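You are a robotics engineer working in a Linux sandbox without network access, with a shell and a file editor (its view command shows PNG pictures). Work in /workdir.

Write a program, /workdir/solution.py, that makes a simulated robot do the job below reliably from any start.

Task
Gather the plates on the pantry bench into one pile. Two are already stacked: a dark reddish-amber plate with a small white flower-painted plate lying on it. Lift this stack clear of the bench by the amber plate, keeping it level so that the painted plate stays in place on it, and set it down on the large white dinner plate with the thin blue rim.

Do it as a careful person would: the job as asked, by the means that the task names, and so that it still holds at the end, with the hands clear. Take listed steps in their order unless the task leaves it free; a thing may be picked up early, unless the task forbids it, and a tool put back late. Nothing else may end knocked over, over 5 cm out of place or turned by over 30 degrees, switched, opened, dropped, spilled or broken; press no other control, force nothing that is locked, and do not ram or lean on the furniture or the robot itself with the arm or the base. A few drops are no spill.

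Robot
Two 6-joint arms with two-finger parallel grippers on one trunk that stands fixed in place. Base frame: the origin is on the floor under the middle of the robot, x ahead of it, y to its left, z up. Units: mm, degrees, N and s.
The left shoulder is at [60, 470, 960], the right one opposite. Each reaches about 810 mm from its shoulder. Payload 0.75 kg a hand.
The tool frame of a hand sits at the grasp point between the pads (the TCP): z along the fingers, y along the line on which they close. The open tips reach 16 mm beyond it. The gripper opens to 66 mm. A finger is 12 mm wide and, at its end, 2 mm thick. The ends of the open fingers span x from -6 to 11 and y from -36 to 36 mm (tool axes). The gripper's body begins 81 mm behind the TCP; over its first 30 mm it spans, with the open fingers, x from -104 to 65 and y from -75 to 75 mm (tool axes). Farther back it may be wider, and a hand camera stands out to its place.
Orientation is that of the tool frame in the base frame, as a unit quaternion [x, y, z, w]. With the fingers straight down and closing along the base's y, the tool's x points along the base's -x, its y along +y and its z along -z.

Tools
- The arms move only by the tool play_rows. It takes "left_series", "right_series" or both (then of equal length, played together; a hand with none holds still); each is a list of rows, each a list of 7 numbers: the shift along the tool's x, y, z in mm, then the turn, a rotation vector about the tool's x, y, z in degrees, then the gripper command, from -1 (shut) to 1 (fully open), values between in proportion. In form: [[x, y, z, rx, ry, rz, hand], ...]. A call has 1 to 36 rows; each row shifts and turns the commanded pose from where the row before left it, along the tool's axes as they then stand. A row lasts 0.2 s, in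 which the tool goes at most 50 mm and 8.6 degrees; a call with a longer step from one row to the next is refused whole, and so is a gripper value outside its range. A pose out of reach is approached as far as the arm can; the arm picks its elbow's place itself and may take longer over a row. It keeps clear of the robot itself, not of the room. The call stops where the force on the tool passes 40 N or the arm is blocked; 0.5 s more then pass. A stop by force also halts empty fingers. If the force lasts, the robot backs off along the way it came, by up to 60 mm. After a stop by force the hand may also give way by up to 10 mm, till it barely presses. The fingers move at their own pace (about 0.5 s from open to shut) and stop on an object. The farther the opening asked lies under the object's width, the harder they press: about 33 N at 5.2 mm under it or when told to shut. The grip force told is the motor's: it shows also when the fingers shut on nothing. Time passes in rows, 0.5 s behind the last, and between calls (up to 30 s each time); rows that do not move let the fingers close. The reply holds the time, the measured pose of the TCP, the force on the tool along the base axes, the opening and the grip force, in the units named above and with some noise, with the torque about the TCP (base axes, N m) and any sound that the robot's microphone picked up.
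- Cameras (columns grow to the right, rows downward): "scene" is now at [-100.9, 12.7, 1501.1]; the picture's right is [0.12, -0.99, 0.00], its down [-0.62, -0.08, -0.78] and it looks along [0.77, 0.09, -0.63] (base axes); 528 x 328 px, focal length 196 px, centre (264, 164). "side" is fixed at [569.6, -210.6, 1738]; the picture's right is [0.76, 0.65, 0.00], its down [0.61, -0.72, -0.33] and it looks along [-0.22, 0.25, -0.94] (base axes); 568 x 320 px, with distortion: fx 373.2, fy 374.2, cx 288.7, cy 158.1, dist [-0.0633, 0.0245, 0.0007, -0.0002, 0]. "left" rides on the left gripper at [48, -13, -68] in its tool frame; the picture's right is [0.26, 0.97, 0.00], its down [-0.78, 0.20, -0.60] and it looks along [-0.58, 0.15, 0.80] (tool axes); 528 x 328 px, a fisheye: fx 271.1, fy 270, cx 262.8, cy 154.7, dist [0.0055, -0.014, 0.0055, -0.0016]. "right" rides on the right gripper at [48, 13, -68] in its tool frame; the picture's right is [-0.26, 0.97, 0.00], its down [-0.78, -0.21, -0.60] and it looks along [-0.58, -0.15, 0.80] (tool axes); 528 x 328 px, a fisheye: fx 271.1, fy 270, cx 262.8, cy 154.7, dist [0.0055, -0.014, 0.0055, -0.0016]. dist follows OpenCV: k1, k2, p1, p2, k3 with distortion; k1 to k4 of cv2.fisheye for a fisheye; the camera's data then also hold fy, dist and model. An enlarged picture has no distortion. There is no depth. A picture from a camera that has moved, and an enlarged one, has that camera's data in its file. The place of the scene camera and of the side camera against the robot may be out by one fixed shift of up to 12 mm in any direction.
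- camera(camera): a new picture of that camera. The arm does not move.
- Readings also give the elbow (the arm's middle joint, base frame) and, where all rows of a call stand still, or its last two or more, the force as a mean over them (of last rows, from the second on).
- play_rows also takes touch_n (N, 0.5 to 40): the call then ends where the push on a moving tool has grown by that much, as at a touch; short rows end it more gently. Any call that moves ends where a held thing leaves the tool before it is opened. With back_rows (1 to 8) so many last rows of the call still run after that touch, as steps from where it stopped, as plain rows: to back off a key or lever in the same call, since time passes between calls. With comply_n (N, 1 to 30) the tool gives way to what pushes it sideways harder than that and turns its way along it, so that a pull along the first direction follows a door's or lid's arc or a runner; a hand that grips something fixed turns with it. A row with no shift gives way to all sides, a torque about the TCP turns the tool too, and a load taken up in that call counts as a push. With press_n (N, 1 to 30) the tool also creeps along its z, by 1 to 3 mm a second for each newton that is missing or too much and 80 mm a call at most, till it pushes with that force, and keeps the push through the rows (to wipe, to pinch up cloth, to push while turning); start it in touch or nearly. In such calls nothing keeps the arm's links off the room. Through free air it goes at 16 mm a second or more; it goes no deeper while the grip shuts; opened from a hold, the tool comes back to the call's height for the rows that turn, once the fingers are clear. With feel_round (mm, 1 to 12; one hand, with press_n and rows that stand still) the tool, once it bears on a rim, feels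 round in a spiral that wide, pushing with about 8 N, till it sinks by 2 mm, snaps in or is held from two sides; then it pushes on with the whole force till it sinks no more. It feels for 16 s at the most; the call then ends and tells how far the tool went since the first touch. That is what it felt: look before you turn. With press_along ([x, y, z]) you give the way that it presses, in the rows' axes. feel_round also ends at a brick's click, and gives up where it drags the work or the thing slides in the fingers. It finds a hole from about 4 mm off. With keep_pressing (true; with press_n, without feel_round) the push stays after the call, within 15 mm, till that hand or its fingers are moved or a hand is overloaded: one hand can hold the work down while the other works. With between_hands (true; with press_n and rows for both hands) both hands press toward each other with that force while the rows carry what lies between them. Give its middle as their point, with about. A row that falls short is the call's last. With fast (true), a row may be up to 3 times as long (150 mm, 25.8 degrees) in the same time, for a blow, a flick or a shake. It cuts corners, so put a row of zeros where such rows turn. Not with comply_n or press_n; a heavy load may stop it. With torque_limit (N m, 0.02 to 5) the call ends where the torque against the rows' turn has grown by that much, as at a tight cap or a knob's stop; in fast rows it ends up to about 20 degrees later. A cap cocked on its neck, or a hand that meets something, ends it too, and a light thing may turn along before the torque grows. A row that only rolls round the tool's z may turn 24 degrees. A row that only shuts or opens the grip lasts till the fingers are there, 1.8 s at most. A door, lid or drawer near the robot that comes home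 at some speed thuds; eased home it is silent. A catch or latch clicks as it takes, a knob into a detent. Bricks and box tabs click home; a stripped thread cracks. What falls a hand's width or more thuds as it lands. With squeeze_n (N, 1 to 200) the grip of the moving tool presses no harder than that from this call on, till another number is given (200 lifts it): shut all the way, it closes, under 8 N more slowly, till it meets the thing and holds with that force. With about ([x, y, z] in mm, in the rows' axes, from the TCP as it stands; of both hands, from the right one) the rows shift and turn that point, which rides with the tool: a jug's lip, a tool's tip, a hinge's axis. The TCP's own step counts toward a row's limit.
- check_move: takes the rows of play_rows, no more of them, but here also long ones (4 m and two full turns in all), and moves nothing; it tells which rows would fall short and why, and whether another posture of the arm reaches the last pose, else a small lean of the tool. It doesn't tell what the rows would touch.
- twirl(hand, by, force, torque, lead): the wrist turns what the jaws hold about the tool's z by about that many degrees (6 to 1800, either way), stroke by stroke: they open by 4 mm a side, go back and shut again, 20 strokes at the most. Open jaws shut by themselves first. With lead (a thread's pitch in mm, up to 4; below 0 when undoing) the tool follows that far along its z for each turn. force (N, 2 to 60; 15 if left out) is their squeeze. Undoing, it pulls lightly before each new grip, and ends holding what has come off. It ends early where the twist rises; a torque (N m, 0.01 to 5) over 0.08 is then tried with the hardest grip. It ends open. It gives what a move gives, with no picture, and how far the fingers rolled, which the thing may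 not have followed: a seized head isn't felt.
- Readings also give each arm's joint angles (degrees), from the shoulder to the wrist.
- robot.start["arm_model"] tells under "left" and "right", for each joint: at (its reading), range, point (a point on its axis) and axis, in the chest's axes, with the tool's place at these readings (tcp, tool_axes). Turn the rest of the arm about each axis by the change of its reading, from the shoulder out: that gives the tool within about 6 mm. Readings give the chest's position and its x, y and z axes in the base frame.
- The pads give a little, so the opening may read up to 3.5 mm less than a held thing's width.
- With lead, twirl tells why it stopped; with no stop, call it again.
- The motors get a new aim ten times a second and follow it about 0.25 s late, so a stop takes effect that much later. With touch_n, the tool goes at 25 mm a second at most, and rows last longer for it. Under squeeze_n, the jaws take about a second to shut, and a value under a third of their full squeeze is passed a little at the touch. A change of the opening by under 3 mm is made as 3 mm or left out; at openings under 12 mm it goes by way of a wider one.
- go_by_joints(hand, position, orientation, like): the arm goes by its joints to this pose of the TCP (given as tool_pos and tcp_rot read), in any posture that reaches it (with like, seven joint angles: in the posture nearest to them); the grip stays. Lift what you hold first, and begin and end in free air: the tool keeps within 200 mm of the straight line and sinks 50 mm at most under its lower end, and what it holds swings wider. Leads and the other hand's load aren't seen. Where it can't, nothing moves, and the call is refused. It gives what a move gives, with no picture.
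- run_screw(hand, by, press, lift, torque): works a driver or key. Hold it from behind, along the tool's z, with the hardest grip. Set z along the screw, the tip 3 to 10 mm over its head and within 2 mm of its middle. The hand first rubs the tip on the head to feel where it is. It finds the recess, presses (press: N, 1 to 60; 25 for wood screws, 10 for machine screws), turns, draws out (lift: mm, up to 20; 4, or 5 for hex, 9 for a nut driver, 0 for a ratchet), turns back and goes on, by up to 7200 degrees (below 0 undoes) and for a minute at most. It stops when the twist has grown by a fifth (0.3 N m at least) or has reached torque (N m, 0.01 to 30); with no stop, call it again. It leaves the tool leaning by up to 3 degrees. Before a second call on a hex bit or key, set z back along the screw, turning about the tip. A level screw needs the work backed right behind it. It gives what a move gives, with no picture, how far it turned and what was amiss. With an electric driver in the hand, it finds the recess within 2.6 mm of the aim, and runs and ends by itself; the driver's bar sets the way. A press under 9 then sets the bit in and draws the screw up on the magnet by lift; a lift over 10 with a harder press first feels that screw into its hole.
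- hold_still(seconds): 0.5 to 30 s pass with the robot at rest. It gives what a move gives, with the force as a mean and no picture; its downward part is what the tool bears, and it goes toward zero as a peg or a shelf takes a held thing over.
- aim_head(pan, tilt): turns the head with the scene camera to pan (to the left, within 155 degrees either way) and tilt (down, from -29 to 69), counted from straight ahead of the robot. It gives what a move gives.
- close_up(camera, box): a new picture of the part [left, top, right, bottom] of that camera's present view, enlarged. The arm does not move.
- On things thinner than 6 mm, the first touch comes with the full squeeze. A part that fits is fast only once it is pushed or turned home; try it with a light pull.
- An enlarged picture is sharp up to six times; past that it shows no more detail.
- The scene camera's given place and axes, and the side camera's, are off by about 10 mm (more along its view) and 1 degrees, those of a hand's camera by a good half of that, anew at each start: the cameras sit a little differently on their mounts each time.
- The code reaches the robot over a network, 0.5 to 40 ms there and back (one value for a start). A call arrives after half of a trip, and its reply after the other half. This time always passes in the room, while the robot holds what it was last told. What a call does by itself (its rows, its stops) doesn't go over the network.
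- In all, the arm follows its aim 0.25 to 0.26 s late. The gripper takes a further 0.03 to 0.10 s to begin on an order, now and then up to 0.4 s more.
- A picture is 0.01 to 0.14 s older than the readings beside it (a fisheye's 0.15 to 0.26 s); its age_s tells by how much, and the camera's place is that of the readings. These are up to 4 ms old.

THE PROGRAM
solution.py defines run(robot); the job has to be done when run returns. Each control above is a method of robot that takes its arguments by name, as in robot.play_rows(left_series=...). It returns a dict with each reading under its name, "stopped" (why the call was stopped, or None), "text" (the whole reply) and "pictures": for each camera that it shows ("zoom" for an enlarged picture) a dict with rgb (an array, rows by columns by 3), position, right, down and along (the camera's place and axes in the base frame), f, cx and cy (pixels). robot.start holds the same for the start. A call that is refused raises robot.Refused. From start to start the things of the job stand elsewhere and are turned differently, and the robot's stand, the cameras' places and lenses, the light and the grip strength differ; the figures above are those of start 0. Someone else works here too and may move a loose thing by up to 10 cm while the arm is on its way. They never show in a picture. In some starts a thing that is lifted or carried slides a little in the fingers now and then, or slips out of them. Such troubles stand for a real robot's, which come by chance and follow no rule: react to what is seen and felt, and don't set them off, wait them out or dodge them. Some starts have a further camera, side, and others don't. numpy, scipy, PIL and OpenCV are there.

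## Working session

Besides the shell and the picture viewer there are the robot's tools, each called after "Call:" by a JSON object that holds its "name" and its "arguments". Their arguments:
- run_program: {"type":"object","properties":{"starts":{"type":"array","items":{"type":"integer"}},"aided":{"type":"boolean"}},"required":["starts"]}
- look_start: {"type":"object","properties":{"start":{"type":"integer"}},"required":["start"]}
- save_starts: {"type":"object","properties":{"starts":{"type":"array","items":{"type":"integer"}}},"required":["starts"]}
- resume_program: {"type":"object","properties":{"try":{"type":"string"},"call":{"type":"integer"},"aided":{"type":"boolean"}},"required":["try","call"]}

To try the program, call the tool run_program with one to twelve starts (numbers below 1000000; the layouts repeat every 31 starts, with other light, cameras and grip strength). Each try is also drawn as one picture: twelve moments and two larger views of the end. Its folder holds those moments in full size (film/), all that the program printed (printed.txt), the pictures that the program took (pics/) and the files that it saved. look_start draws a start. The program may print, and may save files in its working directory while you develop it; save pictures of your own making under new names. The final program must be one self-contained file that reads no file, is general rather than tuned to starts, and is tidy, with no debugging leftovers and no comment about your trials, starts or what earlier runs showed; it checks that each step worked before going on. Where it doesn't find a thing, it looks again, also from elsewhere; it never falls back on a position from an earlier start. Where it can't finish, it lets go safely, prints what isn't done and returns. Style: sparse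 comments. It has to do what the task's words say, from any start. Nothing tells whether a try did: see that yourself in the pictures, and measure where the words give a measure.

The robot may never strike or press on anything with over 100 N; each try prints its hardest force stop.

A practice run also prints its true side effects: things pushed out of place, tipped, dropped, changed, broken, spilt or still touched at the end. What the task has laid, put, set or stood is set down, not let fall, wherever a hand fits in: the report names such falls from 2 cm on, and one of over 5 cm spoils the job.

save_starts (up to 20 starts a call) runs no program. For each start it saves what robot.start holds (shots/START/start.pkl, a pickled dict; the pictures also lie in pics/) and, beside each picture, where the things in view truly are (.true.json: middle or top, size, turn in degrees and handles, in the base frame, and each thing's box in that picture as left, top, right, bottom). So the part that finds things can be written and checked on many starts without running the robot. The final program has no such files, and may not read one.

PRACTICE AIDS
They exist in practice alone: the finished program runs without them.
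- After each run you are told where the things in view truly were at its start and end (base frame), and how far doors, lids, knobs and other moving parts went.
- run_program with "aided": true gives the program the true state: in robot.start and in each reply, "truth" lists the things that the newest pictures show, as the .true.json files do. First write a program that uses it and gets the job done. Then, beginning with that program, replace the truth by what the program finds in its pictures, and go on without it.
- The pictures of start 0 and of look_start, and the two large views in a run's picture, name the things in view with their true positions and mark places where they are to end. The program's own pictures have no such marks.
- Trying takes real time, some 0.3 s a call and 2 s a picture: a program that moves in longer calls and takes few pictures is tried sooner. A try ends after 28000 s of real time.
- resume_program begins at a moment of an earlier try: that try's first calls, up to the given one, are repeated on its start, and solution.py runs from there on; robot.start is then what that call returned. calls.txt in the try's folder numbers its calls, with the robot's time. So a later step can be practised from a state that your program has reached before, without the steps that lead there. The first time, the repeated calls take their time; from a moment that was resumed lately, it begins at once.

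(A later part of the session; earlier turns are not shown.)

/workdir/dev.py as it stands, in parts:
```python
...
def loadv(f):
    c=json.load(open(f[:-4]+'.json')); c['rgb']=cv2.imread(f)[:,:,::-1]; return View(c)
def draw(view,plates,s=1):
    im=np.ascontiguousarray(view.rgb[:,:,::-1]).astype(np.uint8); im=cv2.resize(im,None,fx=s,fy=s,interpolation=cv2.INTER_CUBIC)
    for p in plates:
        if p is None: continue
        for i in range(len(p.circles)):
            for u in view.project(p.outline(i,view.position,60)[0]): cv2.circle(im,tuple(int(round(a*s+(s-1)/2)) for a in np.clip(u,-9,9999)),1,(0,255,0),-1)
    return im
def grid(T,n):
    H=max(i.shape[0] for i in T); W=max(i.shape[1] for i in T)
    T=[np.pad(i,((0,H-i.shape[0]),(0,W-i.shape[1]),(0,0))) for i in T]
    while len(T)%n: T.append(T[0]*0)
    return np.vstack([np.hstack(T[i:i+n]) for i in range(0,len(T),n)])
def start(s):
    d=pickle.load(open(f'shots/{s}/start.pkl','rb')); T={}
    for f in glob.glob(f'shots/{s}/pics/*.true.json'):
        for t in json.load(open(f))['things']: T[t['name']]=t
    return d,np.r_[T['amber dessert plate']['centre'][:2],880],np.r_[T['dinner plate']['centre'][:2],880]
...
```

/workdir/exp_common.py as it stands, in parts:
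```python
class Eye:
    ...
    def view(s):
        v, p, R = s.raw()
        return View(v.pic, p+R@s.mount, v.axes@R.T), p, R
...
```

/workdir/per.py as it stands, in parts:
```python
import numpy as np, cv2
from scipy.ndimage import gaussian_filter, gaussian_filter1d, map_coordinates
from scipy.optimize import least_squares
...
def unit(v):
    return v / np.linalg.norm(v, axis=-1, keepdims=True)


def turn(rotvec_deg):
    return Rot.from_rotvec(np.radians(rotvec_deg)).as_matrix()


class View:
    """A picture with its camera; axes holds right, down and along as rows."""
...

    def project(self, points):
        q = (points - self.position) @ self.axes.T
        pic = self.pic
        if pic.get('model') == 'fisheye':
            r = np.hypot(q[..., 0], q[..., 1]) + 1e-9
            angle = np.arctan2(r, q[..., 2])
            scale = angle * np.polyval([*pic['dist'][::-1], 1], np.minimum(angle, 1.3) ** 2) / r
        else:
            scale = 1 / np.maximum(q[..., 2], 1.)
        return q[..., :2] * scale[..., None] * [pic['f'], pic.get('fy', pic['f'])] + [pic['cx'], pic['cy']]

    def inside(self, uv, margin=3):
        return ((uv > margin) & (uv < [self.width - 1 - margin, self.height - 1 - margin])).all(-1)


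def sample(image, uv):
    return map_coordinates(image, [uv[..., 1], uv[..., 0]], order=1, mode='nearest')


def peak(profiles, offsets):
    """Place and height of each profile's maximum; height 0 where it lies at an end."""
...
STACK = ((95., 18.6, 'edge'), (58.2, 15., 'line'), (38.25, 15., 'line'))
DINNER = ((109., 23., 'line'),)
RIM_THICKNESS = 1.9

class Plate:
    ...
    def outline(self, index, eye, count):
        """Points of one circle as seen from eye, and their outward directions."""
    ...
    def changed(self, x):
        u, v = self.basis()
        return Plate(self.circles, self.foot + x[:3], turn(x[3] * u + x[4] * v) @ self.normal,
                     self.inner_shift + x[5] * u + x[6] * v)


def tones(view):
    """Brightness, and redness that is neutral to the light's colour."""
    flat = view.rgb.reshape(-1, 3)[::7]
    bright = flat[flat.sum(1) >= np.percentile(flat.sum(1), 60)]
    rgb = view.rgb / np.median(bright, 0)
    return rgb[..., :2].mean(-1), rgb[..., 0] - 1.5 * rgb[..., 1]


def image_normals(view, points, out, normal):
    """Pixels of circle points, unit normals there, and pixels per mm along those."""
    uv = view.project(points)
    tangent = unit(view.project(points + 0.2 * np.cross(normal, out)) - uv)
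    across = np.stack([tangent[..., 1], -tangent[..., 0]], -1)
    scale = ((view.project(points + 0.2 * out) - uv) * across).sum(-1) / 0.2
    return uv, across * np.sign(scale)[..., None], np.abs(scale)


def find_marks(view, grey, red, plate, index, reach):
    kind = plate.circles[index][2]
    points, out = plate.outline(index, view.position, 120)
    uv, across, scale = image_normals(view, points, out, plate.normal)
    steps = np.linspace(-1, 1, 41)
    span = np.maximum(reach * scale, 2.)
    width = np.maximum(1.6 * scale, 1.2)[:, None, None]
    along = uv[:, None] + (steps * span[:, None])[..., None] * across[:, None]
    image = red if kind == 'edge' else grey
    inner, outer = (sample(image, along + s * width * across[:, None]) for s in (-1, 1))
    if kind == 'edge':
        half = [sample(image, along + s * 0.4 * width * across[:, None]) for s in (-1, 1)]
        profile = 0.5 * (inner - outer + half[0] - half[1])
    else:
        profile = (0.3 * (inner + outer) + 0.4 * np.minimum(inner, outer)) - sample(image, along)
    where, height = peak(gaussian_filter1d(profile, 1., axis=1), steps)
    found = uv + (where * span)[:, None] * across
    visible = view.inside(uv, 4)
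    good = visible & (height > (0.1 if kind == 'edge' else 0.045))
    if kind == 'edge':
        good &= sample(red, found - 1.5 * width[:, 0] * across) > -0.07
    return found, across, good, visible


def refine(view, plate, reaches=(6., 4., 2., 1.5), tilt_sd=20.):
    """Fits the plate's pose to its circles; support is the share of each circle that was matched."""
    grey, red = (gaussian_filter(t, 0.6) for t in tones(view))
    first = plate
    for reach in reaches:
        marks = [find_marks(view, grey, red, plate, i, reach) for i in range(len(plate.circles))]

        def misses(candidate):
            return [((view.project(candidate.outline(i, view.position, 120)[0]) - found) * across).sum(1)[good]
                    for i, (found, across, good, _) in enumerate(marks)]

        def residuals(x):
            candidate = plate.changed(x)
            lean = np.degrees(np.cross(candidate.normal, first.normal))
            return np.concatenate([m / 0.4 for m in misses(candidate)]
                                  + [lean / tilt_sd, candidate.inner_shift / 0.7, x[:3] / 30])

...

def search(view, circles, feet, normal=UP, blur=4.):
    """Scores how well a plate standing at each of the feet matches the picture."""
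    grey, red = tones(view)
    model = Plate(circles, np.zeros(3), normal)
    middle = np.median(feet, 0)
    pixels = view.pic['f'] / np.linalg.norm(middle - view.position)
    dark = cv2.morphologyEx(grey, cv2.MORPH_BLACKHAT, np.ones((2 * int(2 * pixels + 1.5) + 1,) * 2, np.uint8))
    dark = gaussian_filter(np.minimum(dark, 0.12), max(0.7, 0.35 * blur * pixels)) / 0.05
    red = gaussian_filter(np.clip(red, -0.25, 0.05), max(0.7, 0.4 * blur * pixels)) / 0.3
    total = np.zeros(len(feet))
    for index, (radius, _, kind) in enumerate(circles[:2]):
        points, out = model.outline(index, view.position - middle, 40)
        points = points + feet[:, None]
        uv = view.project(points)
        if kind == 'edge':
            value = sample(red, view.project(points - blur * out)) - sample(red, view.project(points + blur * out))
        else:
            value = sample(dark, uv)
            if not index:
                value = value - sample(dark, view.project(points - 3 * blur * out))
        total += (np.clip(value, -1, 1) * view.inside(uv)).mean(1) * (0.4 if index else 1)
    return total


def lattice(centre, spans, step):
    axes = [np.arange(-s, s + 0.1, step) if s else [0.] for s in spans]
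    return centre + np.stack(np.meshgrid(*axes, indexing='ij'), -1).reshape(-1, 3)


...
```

View /workdir/runs/006_start1/film.png

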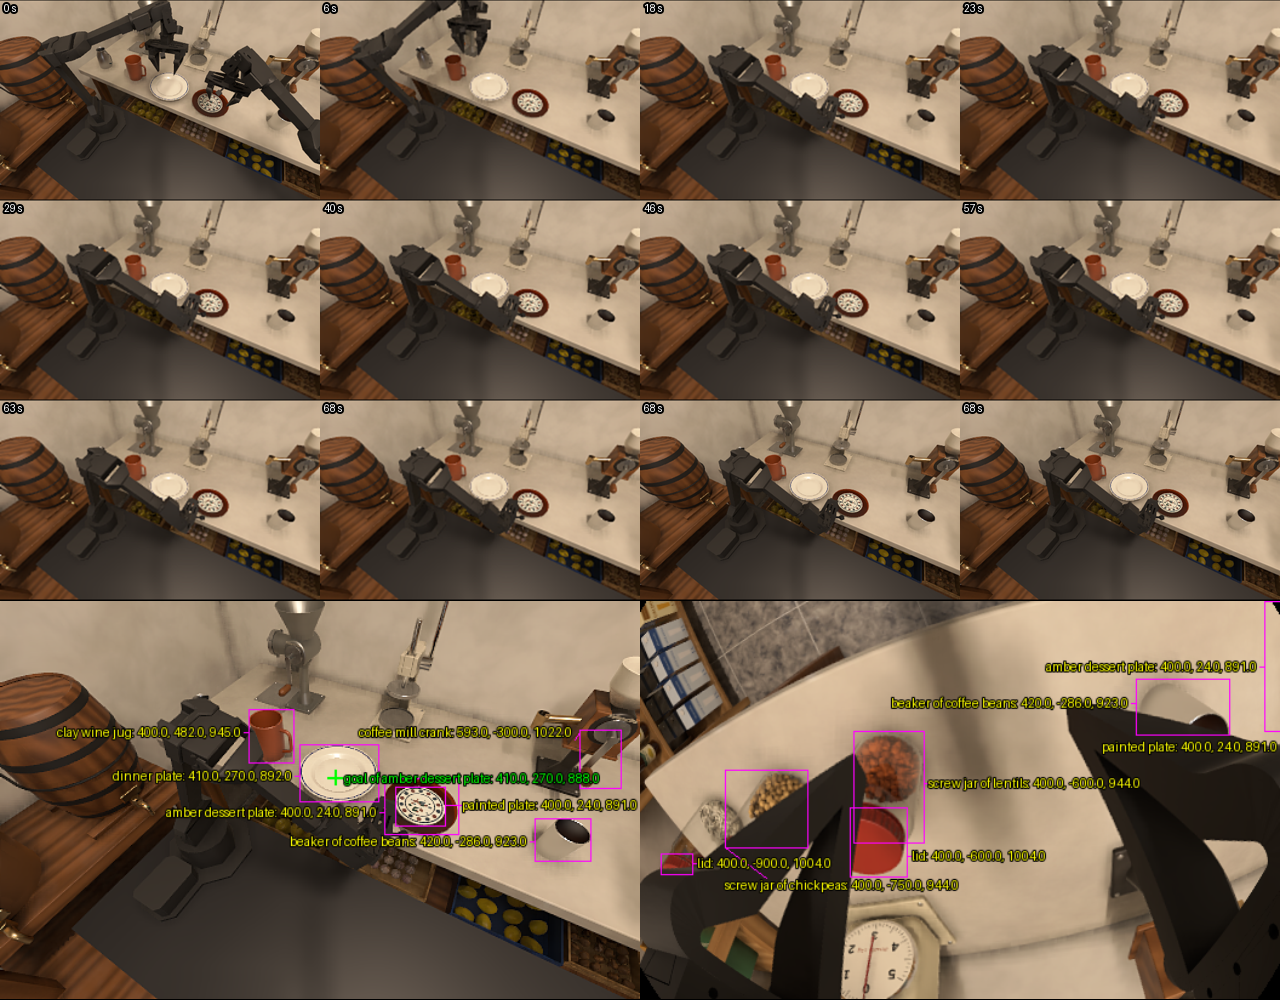

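```bash
cd /workdir; python3 - <<'E'
s=open('per.py').read()
a=s.index('def find_marks'); b=s.index('def search')
s=s[:a]+'''def find_marks(view, grey, red, plate, index, reach):
    """Looks up to reach pixels across a predicted circle for the edge or line that it stands for."""
    kind = plate.circles[index][2]
    points, out = plate.outline(index, view.position, MARKS)
    uv, across, scale = image_normals(view, points, out, plate.normal)
    steps = np.linspace(-reach, reach, int(6 * reach) + 1)
    width = np.clip(1.6 * scale, 1.2, 4.)[:, None, None] * across[:, None]
    along = uv[:, None] + steps[:, None] * across[:, None]
    if kind == 'edge':
        profile = sum(w * sample(red, along - k * width) for k, w in ((1, .5), (.4, .5), (-.4, -.5), (-1, -.5)))
        profile *= (sample(red, along - 1.5 * width) > -0.09) & (sample(grey, along + 2 * width) > 0.25)
    else:
        inner, outer = sample(grey, along - width), sample(grey, along + width)
        profile = 0.2 * (inner + outer) + 0.6 * np.minimum(inner, outer) - sample(grey, along)
    where, height = peak(gaussian_filter1d(profile, 1., axis=1), steps)
    good = view.inside(uv, 4) & (height > (0.08 if kind == 'edge' else 0.035))
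    return uv + where[:, None] * across, across, good


def refine(view, plate, reaches=(4., 3., 2.), tilt_sd=10.):
    """Fits the plate's pose to its circles; support is the share of each circle that was matched."""
    grey, red = (gaussian_filter(t, 0.6) for t in view.tones)
    first = plate
    for reach in reaches:
        marks = [find_marks(view, grey, red, plate, i, reach) for i in range(len(plate.circles))]

        def misses(candidate):
            return [((view.project(candidate.outline(i, view.position, MARKS)[0]) - found) * across).sum(1)[good]
                    for i, (found, across, good) in enumerate(marks)]

        def residuals(x):
            candidate = plate.changed(x)
            lean = np.degrees(np.cross(candidate.normal, first.normal))
            drift = candidate.inner_shift - first.inner_shift
            return np.concatenate([m / 0.4 for m in misses(candidate)] + [lean / tilt_sd, drift / 0.5, x[:3] / 20])

        x = least_squares(residuals, np.zeros(7), loss='cauchy', f_scale=reach / 2, max_nfev=20).x
        support = [(np.abs(m) < 0.8).sum() / MARKS for m in misses(plate.changed(x))]
        plate = plate.changed(x)
    plate.support = support
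    return plate


def match(view, model, feet, normals, blur):
    """Scores plates at many poses by how well their circles fit the picture; blur is in pixels."""
    grey, red = view.tones
    size = 2 * int(2 * view.pic['f'] / np.linalg.norm(np.median(feet, 0) - view.position) + 1.5) + 1
    dark = cv2.morphologyEx(grey, cv2.MORPH_BLACKHAT, np.ones((size, size), np.uint8))
    dark = gaussian_filter(np.minimum(dark, 0.12), 0.4 * blur) / 0.05
    red = gaussian_filter(np.clip(red, -0.25, 0.), 0.4 * blur) / 0.25
    light = gaussian_filter(np.clip(grey, 0.3, 0.8), 0.4 * blur) / 0.5
    normals = np.broadcast_to(normals, feet.shape)[:, None]
    u = unit(np.cross(normals, [1., 0., 0.]))
    angle = np.arange(36)[:, None] * np.pi / 18
    out = np.cos(angle) * u + np.sin(angle) * np.cross(normals, u)

    def step_across(image, radius, height, shift, inner=1., outer=1.):
        uv, across, _ = image_normals(view, feet[:, None] + shift + height * normals + radius * out, out, normals)
        step = sample(image, uv + (1 - inner) * blur * across) - sample(image, uv + outer * blur * across)
        return (np.clip(step, -1, 1) * view.inside(uv)).mean(1)

    radius, height, kind = model.circles[0]
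    if kind == 'line':
        return step_across(dark, radius, height, 0., 1, -3)
    return (step_across(red, radius, height, 0., 2) + step_across(light, *PAINTED_EDGE, model.inner_shift, 1.7)) / 2


def locate(view, guess, spread, tilt):
    """Finds a plate near a guess that may be off by about spread (mm on each axis) and tilt (degrees)."""
    rng = np.random.default_rng(0)
    pixels = view.pic['f'] / np.linalg.norm(guess.foot - view.position)
    scatter = np.r_[np.broadcast_to(spread, 3), tilt, tilt, 0.]
    poses = rng.normal(size=(2500, 6)) * scatter
    for blur in np.geomspace(max(0.3 * scatter[:3].max() * pixels, 3.), 2., 6).clip(2., 8.):
        scores = match(view, guess, guess.foot + poses[:, :3], turn(poses[:, 3:]) @ guess.normal, blur)
        best = poses[np.argsort(-scores)[:40]]
        jitter = rng.multivariate_normal(np.zeros(6), 0.35 * np.cov(best.T) + np.diag(0.04 * scatter) ** 2, 800)
        poses = np.vstack([best, best[rng.integers(25, size=800)] + jitter])
    seeds = [guess] + [Plate(guess.circles, guess.foot + x[:3], turn(x[3:]) @ guess.normal, guess.inner_shift)
                       for x in (best[0], best[:10].mean(0))]
    return max((refine(view, seed) for seed in seeds), key=lambda plate: sum(plate.support))


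'''+s[s.index('def lattice'):]
s=s.replace("RIM_THICKNESS = 1.9","PAINTED_EDGE = (64., 14.5)\nRIM_THICKNESS = 1.9\nMARKS = 120")
a=s.index('def tones'); b=s.index('def image_normals')
s=s[:a]+s[b:]
s=s.replace('''    def project(self''','''    @cached_property
    def tones(self):
        """Brightness and redness, both relative to the bright surfaces in the picture."""
        flat = self.rgb.reshape(-1, 3)[::7]
        rgb = self.rgb / np.median(flat[flat.sum(1) >= np.percentile(flat.sum(1), 70)], 0)
        return rgb[..., :2].mean(-1), rgb[..., 0] - 1.5 * rgb[..., 1]

    def project(self''').replace("import numpy as np, cv2\n","from functools import cached_property\n\nimport cv2\nimport numpy as np\n")
open('per.py','w').write(s)
E
cat > t_near.py <<'E'
exec(open('dev.py').read())
import time
T=[]
for run,h,A in (('006_start1','left',[400,24,880.]),('005_start0','right',[452,-110,880.])):
  for f in sorted(glob.glob(f'runs/{run}/pics/*{h}.png'))[1:]:
    v=loadv(f); t=time.time(); g=Plate(STACK,A)
    if run[:3]=='005' and f[-13:-10]>'045': g=p
    p=locate(v,g,12.,3.)
    print(f[-13:-4],p.foot-A,np.degrees(p.normal[:2]),p.inner_shift[:2],np.round(p.support,2).tolist(),round(time.time()-t,1)); T.append(draw(v,[p]))
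cv2.imwrite('v/t.png',grid([T[i] for i in (0,1,8,9,10,15,-6,-3,-1)],3))
E
python3 t_near.py
```

```text
/008_left [ 13.6 -29.7  35.6] [-7.5 -0.5] [ 0.3 -0. ] [0.57, 0.59, 0.63] 0.6
/011_left [ -7.4 -40.5  27.3] [-6.2 -0.4] [ 0.1 -0.1] [0.43, 0.38, 0.3] 0.5
/024_left [ -4.1 -39.2  29. ] [-6.5 -0.4] [ 0.1 -0.1] [0.42, 0.37, 0.28] 0.5
/033_left [ -7.  -39.9  27.5] [-6.3 -0.4] [ 0.1 -0.1] [0.43, 0.38, 0.3] 0.6
/040_left [ -7.4 -38.   25.2] [-6.3 -0.7] [ 0.2 -0.1] [0.42, 0.38, 0.3] 0.6
/047_left [ -7.4 -39.7  26.9] [-6.2 -0.4] [ 0.1 -0.1] [0.43, 0.38, 0.31] 0.6
/054_left [-10.7 -41.6  25.9] [-6.  -0.5] [0. 0.] [0.36, 0.24, 0.0] 0.6
/061_left [ -7.3 -40.2  27.1] [-6.2 -0.4] [ 0.1 -0.1] [0.43, 0.37, 0.28] 0.6
/075_left [-12.5 -40.8  24.1] [-5.7 -0.5] [-3.9  6.3] [0.42, 0.23, 0.08] 0.7
/078_left [-12.9 -39.7  22.1] [-5.7 -0.5] [ 0.1 -0.2] [0.42, 0.36, 0.26] 0.6
/082_left [-15.9 -42.7  21.5] [-5.4 -0.7] [ 0.  -0.2] [0.43, 0.4, 0.33] 0.7
007_right [-8.3  0.7 -5.5] [ 4.  -1.9] [-0.  0.] [0.61, 0.68, 0.78] 0.5
011_right [-8.5  1.  -5.3] [ 4.  -1.9] [0. 0.] [0.6, 0.67, 0.78] 0.5
014_right [-3.1  1.7 -0.5] [ 3.5 -2.5] [-0.1  0.1] [0.5, 0.64, 0.78] 0.5
018_right [-1.4 -2.2 -2.3] [ 3.8 -2.2] [-0.2  0.3] [0.45, 0.64, 0.77] 0.5
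021_right [ 1.4 -0.2  2.8] [ 3.2 -2.9] [-0.2  0.2] [0.41, 0.56, 0.65] 0.6
025_right [-0.5 -5.5 -4.6] [ 4.  -1.7] [-0.3  0.3] [0.42, 0.62, 0.8] 0.7
028_right [3.1 0.4 4.2] [ 2.7 -3.3] [0.  0.3] [0.42, 0.46, 0.75] 0.6
032_right [ 0.7  0.3 -0.9] [ 3.6 -2.4] [0.1 0.1] [0.44, 0.48, 0.99] 0.5
035_right [9.1 7.4 3.9] [ 2.9 -3.1] [0.2 0.2] [0.4, 0.42, 0.81] 0.6
041_right [9.5 8.1 4. ] [ 3.  -3.2] [0.1 0.3] [0.34, 0.44, 0.81] 0.6
046_right [11.   8.4  5. ] [ 3.3 -2.6] [-0.2  0.6] [0.34, 0.48, 0.81] 0.7
052_right [13.2  8.7  8.4] [ 3.9 -1.4] [-0.5  0.8] [0.35, 0.35, 0.82] 0.6
057_right [13.   8.1 11.5] [5.3 0.7] [-0.8  0.7] [0.34, 0.25, 0.76] 0.6
063_right [11.5  6.8 15. ] [6.9 3. ] [-0.9  0.3] [0.29, 0.18, 0.78] 0.7
068_right [55.7 47.6 12.2] [8.  3.4] [-25.5 -19.3] [0.32, 0.22, 0.39] 0.7
074_right [114.1  93.6  28.6] [7.  0.9] [-54.9 -54. ] [0.38, 0.19, 0.28] 0.7
079_right [175.4 113.5  23.6] [ 7.8 -0.4] [-99.9 -63.5] [0.63, 0.12, 0.33] 0.7
085_right [172.4 105.9  35.2] [ 8.1 -1.4] [-102.1  -63.4] [0.57, 0.09, 0.32] 0.7
```

View /workdir/v/t.png

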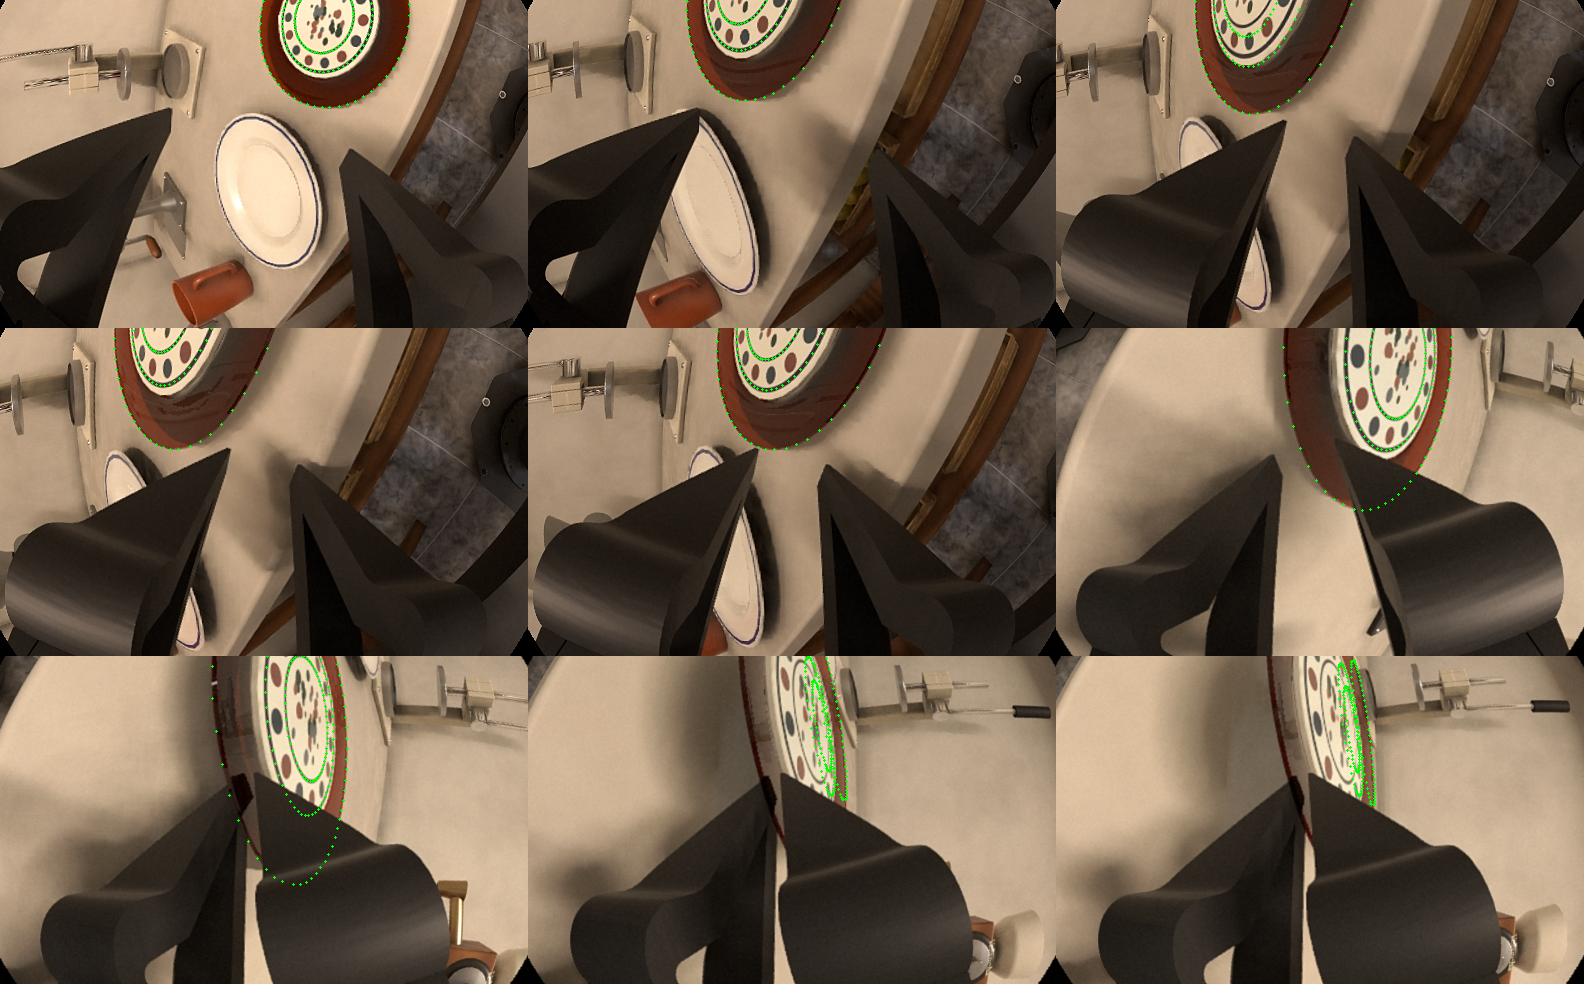

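```bash
cd /workdir; python3 - <<'E'
exec(open('dev.py').read())
T=[]
for s in range(0,40,2):
    d,A,D=start(s); v=View(d['pictures']['scene'])
    xs=np.arange(420,180,-2.); ys=np.arange(400,-400,-2.)
    P=np.stack(np.broadcast_arrays(xs[:,None],ys[None],880.),-1); uv=v.project(P).astype(np.float32)
    im=cv2.remap(np.ascontiguousarray(v.rgb[:,:,::-1]),uv[...,0],uv[...,1],cv2.INTER_LINEAR).astype(np.uint8)
    g=np.percentile(sample(v.tones[0],uv),60,axis=1)
    pl=np.zeros((len(xs),100,3),np.uint8)
    for i,a in enumerate(g): pl[i,:int(a*80)]=200
    T.append(np.hstack([im,pl]))
cv2.imwrite('v/t.png',grid(T,3))
E
```

```text
(no output)
```

View /workdir/v/t.png

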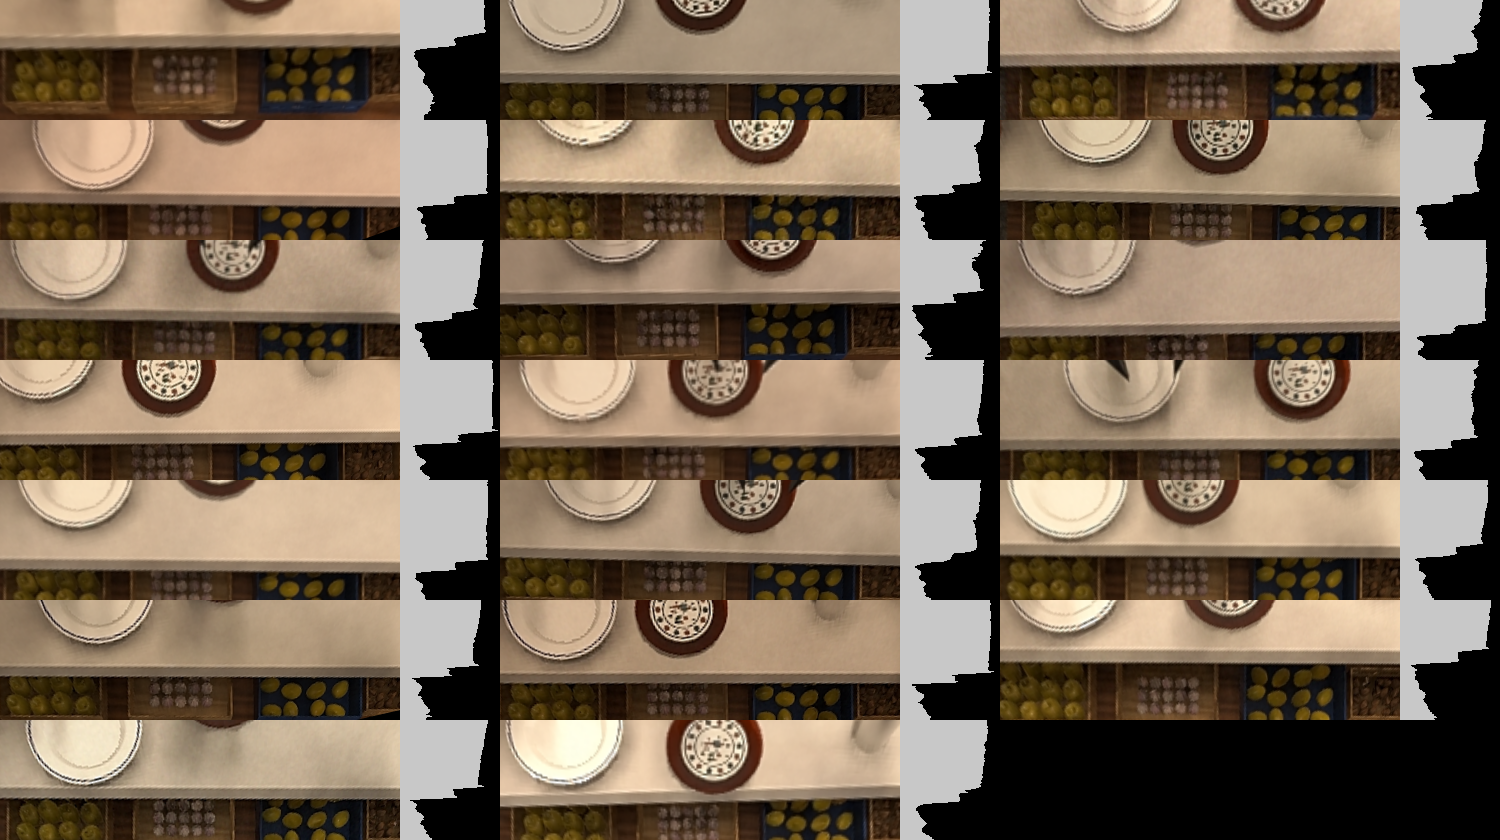

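```bash
cd /workdir; ls; cat per.py; cat kin.py
```

```text
cal.py
dev.py
exp_common.py
fingerfit.py
kin.py
lib0.py
mont.py
per.py
pics
rect.py
runs
shots
solution.py
start0
summ.py
t_near.py
tile.py
v
from functools import cached_property

import cv2
import numpy as np
from scipy.ndimage import gaussian_filter, gaussian_filter1d, map_coordinates
from scipy.optimize import least_squares
from scipy.spatial.transform import Rotation as Rot

UP = np.array([0., 0., 1.])


def unit(v):
    return v / np.linalg.norm(v, axis=-1, keepdims=True)


def turn(rotvec_deg):
    return Rot.from_rotvec(np.radians(rotvec_deg)).as_matrix()


class View:
    """A picture with its camera; axes holds right, down and along as rows."""

    def __init__(self, pic, position=None, axes=None):
        self.pic = pic
        self.rgb = np.asarray(pic['rgb'], np.float32)
        self.position = np.array(pic['position'], float) if position is None else position
        self.axes = np.array([pic['right'], pic['down'], pic['along']], float) if axes is None else axes
        self.height, self.width = self.rgb.shape[:2]

    @cached_property
    def tones(self):
        """Brightness and redness, both relative to the bright surfaces in the picture."""
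        flat = self.rgb.reshape(-1, 3)[::7]
        rgb = self.rgb / np.median(flat[flat.sum(1) >= np.percentile(flat.sum(1), 70)], 0)
        return rgb[..., :2].mean(-1), rgb[..., 0] - 1.5 * rgb[..., 1]

    def project(self, points):
        q = (points - self.position) @ self.axes.T
        pic = self.pic
        if pic.get('model') == 'fisheye':
            r = np.hypot(q[..., 0], q[..., 1]) + 1e-9
            angle = np.arctan2(r, q[..., 2])
            scale = angle * np.polyval([*pic['dist'][::-1], 1], np.minimum(angle, 1.3) ** 2) / r
        else:
            scale = 1 / np.maximum(q[..., 2], 1.)
        return q[..., :2] * scale[..., None] * [pic['f'], pic.get('fy', pic['f'])] + [pic['cx'], pic['cy']]

    def inside(self, uv, margin=3):
        return ((uv > margin) & (uv < [self.width - 1 - margin, self.height - 1 - margin])).all(-1)


def sample(image, uv):
    return map_coordinates(image, [uv[..., 1], uv[..., 0]], order=1, mode='nearest')


def peak(profiles, offsets):
    """Place and height of each profile's maximum; height 0 where it lies at an end."""
    k = profiles.argmax(1)
    inner = (k > 0) & (k < len(offsets) - 1)
    k = np.clip(k, 1, len(offsets) - 2)
    a, b, c = (profiles[np.arange(len(k)), k + j] for j in (-1, 0, 1))
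    shift = np.clip(0.5 * (a - c) / np.minimum(a - 2 * b + c, -1e-9), -1, 1)
    return offsets[k] + shift * (offsets[1] - offsets[0]), b * inner


# Circles on a plate: radius, height over its foot, and how they show.
STACK = ((95., 18.6, 'edge'), (58.2, 15., 'line'), (38.25, 15., 'line'))
DINNER = ((109., 23., 'line'),)
PAINTED_EDGE = (64., 14.5)
RIM_THICKNESS = 1.9
MARKS = 120


class Plate:
    def __init__(self, circles, foot, normal=UP, inner_shift=(0., 0., 0.), support=()):
        self.circles, self.foot, self.normal = circles, np.array(foot, float), unit(np.array(normal, float))
        self.inner_shift, self.support = np.array(inner_shift, float), support

    def basis(self):
        u = unit(np.cross(self.normal, [1., 0., 0.]))
        return u, np.cross(self.normal, u)

    def outline(self, index, eye, count):
        """Points of one circle as seen from eye, and their outward directions."""
        radius, height, kind = self.circles[index]
        u, v = self.basis()
        angle = np.arange(count)[:, None] * 2 * np.pi / count
        out = np.cos(angle) * u + np.sin(angle) * v
        points = self.foot + radius * out + height * self.normal + (self.inner_shift if index else 0)
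        if kind == 'edge':
            facing = ((eye - points) * out).sum(1) > 0
            points = points - RIM_THICKNESS * facing[:, None] * self.normal
        return points, out

    def changed(self, x):
        u, v = self.basis()
        return Plate(self.circles, self.foot + x[:3], turn(x[3] * u + x[4] * v) @ self.normal,
                     self.inner_shift + x[5] * u + x[6] * v)


def image_normals(view, points, out, normal):
    """Pixels of circle points, unit normals there, and pixels per mm along those."""
    uv = view.project(points)
    tangent = unit(view.project(points + 0.2 * np.cross(normal, out)) - uv)
    across = np.stack([tangent[..., 1], -tangent[..., 0]], -1)
    scale = ((view.project(points + 0.2 * out) - uv) * across).sum(-1) / 0.2
    return uv, across * np.sign(scale)[..., None], np.abs(scale)


def find_marks(view, grey, red, plate, index, reach):
    """Looks up to reach pixels across a predicted circle for the edge or line that it stands for."""
    kind = plate.circles[index][2]
    points, out = plate.outline(index, view.position, MARKS)
    uv, across, scale = image_normals(view, points, out, plate.normal)
    steps = np.linspace(-reach, reach, int(6 * reach) + 1)
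    width = np.clip(1.6 * scale, 1.2, 4.)[:, None, None] * across[:, None]
    along = uv[:, None] + steps[:, None] * across[:, None]
    if kind == 'edge':
        profile = sum(w * sample(red, along - k * width) for k, w in ((1, .5), (.4, .5), (-.4, -.5), (-1, -.5)))
        profile *= (sample(red, along - 1.5 * width) > -0.09) & (sample(grey, along + 2 * width) > 0.25)
    else:
        inner, outer = sample(grey, along - width), sample(grey, along + width)
        profile = 0.2 * (inner + outer) + 0.6 * np.minimum(inner, outer) - sample(grey, along)
    where, height = peak(gaussian_filter1d(profile, 1., axis=1), steps)
    good = view.inside(uv, 4) & (height > (0.08 if kind == 'edge' else 0.035))
    return uv + where[:, None] * across, across, good


def refine(view, plate, reaches=(4., 3., 2.), tilt_sd=10.):
    """Fits the plate's pose to its circles; support is the share of each circle that was matched."""
    grey, red = (gaussian_filter(t, 0.6) for t in view.tones)
    first = plate
    for reach in reaches:
        marks = [find_marks(view, grey, red, plate, i, reach) for i in range(len(plate.circles))]

        def misses(candidate):
            return [((view.project(candidate.outline(i, view.position, MARKS)[0]) - found) * across).sum(1)[good]
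                    for i, (found, across, good) in enumerate(marks)]

        def residuals(x):
            candidate = plate.changed(x)
            lean = np.degrees(np.cross(candidate.normal, first.normal))
            drift = candidate.inner_shift - first.inner_shift
            return np.concatenate([m / 0.4 for m in misses(candidate)] + [lean / tilt_sd, drift / 0.5, x[:3] / 20])

        x = least_squares(residuals, np.zeros(7), loss='cauchy', f_scale=reach / 2, max_nfev=20).x
        support = [(np.abs(m) < 0.8).sum() / MARKS for m in misses(plate.changed(x))]
        plate = plate.changed(x)
    plate.support = support
    return plate


def match(view, model, feet, normals, blur):
    """Scores plates at many poses by how well their circles fit the picture; blur is in pixels."""
    grey, red = view.tones
    size = 2 * int(2 * view.pic['f'] / np.linalg.norm(np.median(feet, 0) - view.position) + 1.5) + 1
    dark = cv2.morphologyEx(grey, cv2.MORPH_BLACKHAT, np.ones((size, size), np.uint8))
    dark = gaussian_filter(np.minimum(dark, 0.12), 0.4 * blur) / 0.05
    red = gaussian_filter(np.clip(red, -0.25, 0.), 0.4 * blur) / 0.25
    light = gaussian_filter(np.clip(grey, 0.3, 0.8), 0.4 * blur) / 0.5
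    normals = np.broadcast_to(normals, feet.shape)[:, None]
    u = unit(np.cross(normals, [1., 0., 0.]))
    angle = np.arange(36)[:, None] * np.pi / 18
    out = np.cos(angle) * u + np.sin(angle) * np.cross(normals, u)

    def step_across(image, radius, height, shift, inner=1., outer=1.):
        uv, across, _ = image_normals(view, feet[:, None] + shift + height * normals + radius * out, out, normals)
        step = sample(image, uv + (1 - inner) * blur * across) - sample(image, uv + outer * blur * across)
        return (np.clip(step, -1, 1) * view.inside(uv)).mean(1)

    radius, height, kind = model.circles[0]
    if kind == 'line':
        return step_across(dark, radius, height, 0., 1, -3)
    return (step_across(red, radius, height, 0., 2) + step_across(light, *PAINTED_EDGE, model.inner_shift, 1.7)) / 2


def locate(view, guess, spread, tilt):
    """Finds a plate near a guess that may be off by about spread (mm on each axis) and tilt (degrees)."""
    rng = np.random.default_rng(0)
    pixels = view.pic['f'] / np.linalg.norm(guess.foot - view.position)
    scatter = np.r_[np.broadcast_to(spread, 3), tilt, tilt, 0.]
    poses = rng.normal(size=(2500, 6)) * scatter
    for blur in np.geomspace(max(0.3 * scatter[:3].max() * pixels, 3.), 2., 6).clip(2., 8.):
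        scores = match(view, guess, guess.foot + poses[:, :3], turn(poses[:, 3:]) @ guess.normal, blur)
        best = poses[np.argsort(-scores)[:40]]
        jitter = rng.multivariate_normal(np.zeros(6), 0.35 * np.cov(best.T) + np.diag(0.04 * scatter) ** 2, 800)
        poses = np.vstack([best, best[rng.integers(25, size=800)] + jitter])
    seeds = [guess] + [Plate(guess.circles, guess.foot + x[:3], turn(x[3:]) @ guess.normal, guess.inner_shift)
                       for x in (best[0], best[:10].mean(0))]
    return max((refine(view, seed) for seed in seeds), key=lambda plate: sum(plate.support))


def lattice(centre, spans, step):
    axes = [np.arange(-s, s + 0.1, step) if s else [0.] for s in spans]
    return centre + np.stack(np.meshgrid(*axes, indexing='ij'), -1).reshape(-1, 3)


# Straight edges of one finger's outline in the tool frame, y counted from its pad: from, to, side.
FINGER_EDGES = (((5.4, 0., 16.), (0.4, 0., 16.), 1, 4), ((-2.9, 0.24, 13.5), (-16.5, 4., -25.), 1, 14),
                ((8.3, 3.15, 13.5), (15.3, 17.7, -20.9), -1, 14))
TIP = np.array([2.9, 0., 16.])


def finger_outline(gap):
    points, tangents, sides = [], [], []
    for sign in (-1, 1):
        for a, b, side, count in FINGER_EDGES:
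            a, b = ((np.array(p) + [0, gap / 2, 0]) * [1, sign, 1] for p in (a, b))
            points.append(np.linspace(a, b, count))
            tangents += [unit(b - a)] * count
            sides += [sign * side] * count
    return np.vstack(points), np.array(tangents), np.array(sides)


def calibrate_mount(view, gap):
    """Corrects a hand camera's place in the tool frame by the outline of the open fingers."""
    grey = view.rgb.mean(2)
    soft = gaussian_filter(np.log(grey + 20), 1.2)
    points, tangents, sides = finger_outline(gap)

    def normals(shift):
        uv = view.project(points - shift)
        along = unit(view.project(points - shift + 0.1 * tangents) - uv)
        return uv, np.stack([-along[:, 1], along[:, 0]], -1) * sides[:, None]

    shifts = lattice(np.zeros(3), (17.5, 15, 22.5), 1.25)
    uv, across = view.project(points - shifts[:, None]), normals(0)[1]
    contrast = sample(soft, uv + 1.5 * across) - sample(soft, uv - 1.5 * across)
    shift = shifts[np.clip(contrast, -0.3, 0.6).mean(1).argmax()]
    offsets = np.arange(-4, 4.01, 0.25)
    for _ in range(2):
        uv, across = normals(shift)
        profiles = sample(grey, uv[:, None] + offsets[:, None] * across[:, None])
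        where, height = peak(gaussian_filter1d(profiles, 3, axis=1, order=1), offsets)
        found, good = uv + where[:, None] * across, height > 2.5
        fit = least_squares(lambda x: ((view.project(points - x) - found) * across).sum(1) * good / 0.4,
                            shift, loss='cauchy')
        shift = fit.x
    matched = (good & (np.abs(fit.fun) < 2.5)).reshape(2, -1).mean(1).min()
    return view.position + shift, matched


class Chain:
    """Kinematics of one arm from the robot's own arm model; angles are the six moving joints."""

    def __init__(self, start, hand):
        model = start['arm_model'][hand]
        self.moving = [i for i, (low, high) in enumerate(model['range']) if high > low]
        self.count = len(model['range'])
        chest_axes = np.array(start['chest axes'], float).T
        chest = np.array(start['chest position'], float)
        self.rest = np.array(model['at'], float)[self.moving]
        self.limits = np.array(model['range'], float)[self.moving]
        self.points = np.array(model['point'], float)[self.moving] @ chest_axes.T + chest
        self.axes = unit(np.array(model['axis'], float)[self.moving]) @ chest_axes.T
        self.tcp = chest_axes @ np.array(model['tcp'], float) + chest
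        self.tool = Rot.from_matrix(chest_axes @ np.array(model['tool_axes'], float).T).as_matrix()

    def forward(self, angles):
        """The tool's position and axes, and each joint's point and axis."""
        rot, shift, points, axes = np.eye(3), np.zeros(3), [], []
        for point, axis, step in zip(self.points, self.axes, turn(self.axes * (angles - self.rest)[:, None])):
            points.append(rot @ point + shift)
            axes.append(rot @ axis)
            rot, shift = rot @ step, shift + rot @ (point - step @ point)
        return rot @ self.tcp + shift, rot @ self.tool, np.array(points), np.array(axes)

    def inverse(self, position, rot, angles):
        """Joint angles for a pose, followed on from the given ones; None where it is out of reach."""
        angles = np.array(angles, float)
        for _ in range(40):
            p, r, points, axes = self.forward(angles)
            error = np.r_[position - p, 200 * Rot.from_matrix(rot @ r.T).as_rotvec()]
            if np.abs(error).max() < 0.02:
                return angles
            jacobian = np.hstack([np.cross(axes, p - points), 200 * axes]).T
            step = np.degrees(np.linalg.solve(jacobian.T @ jacobian + 4 * np.eye(6), jacobian.T @ error))
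            angles = np.clip(angles + step / max(1, np.abs(step).max() / 25), *self.limits.T)
        return None
```

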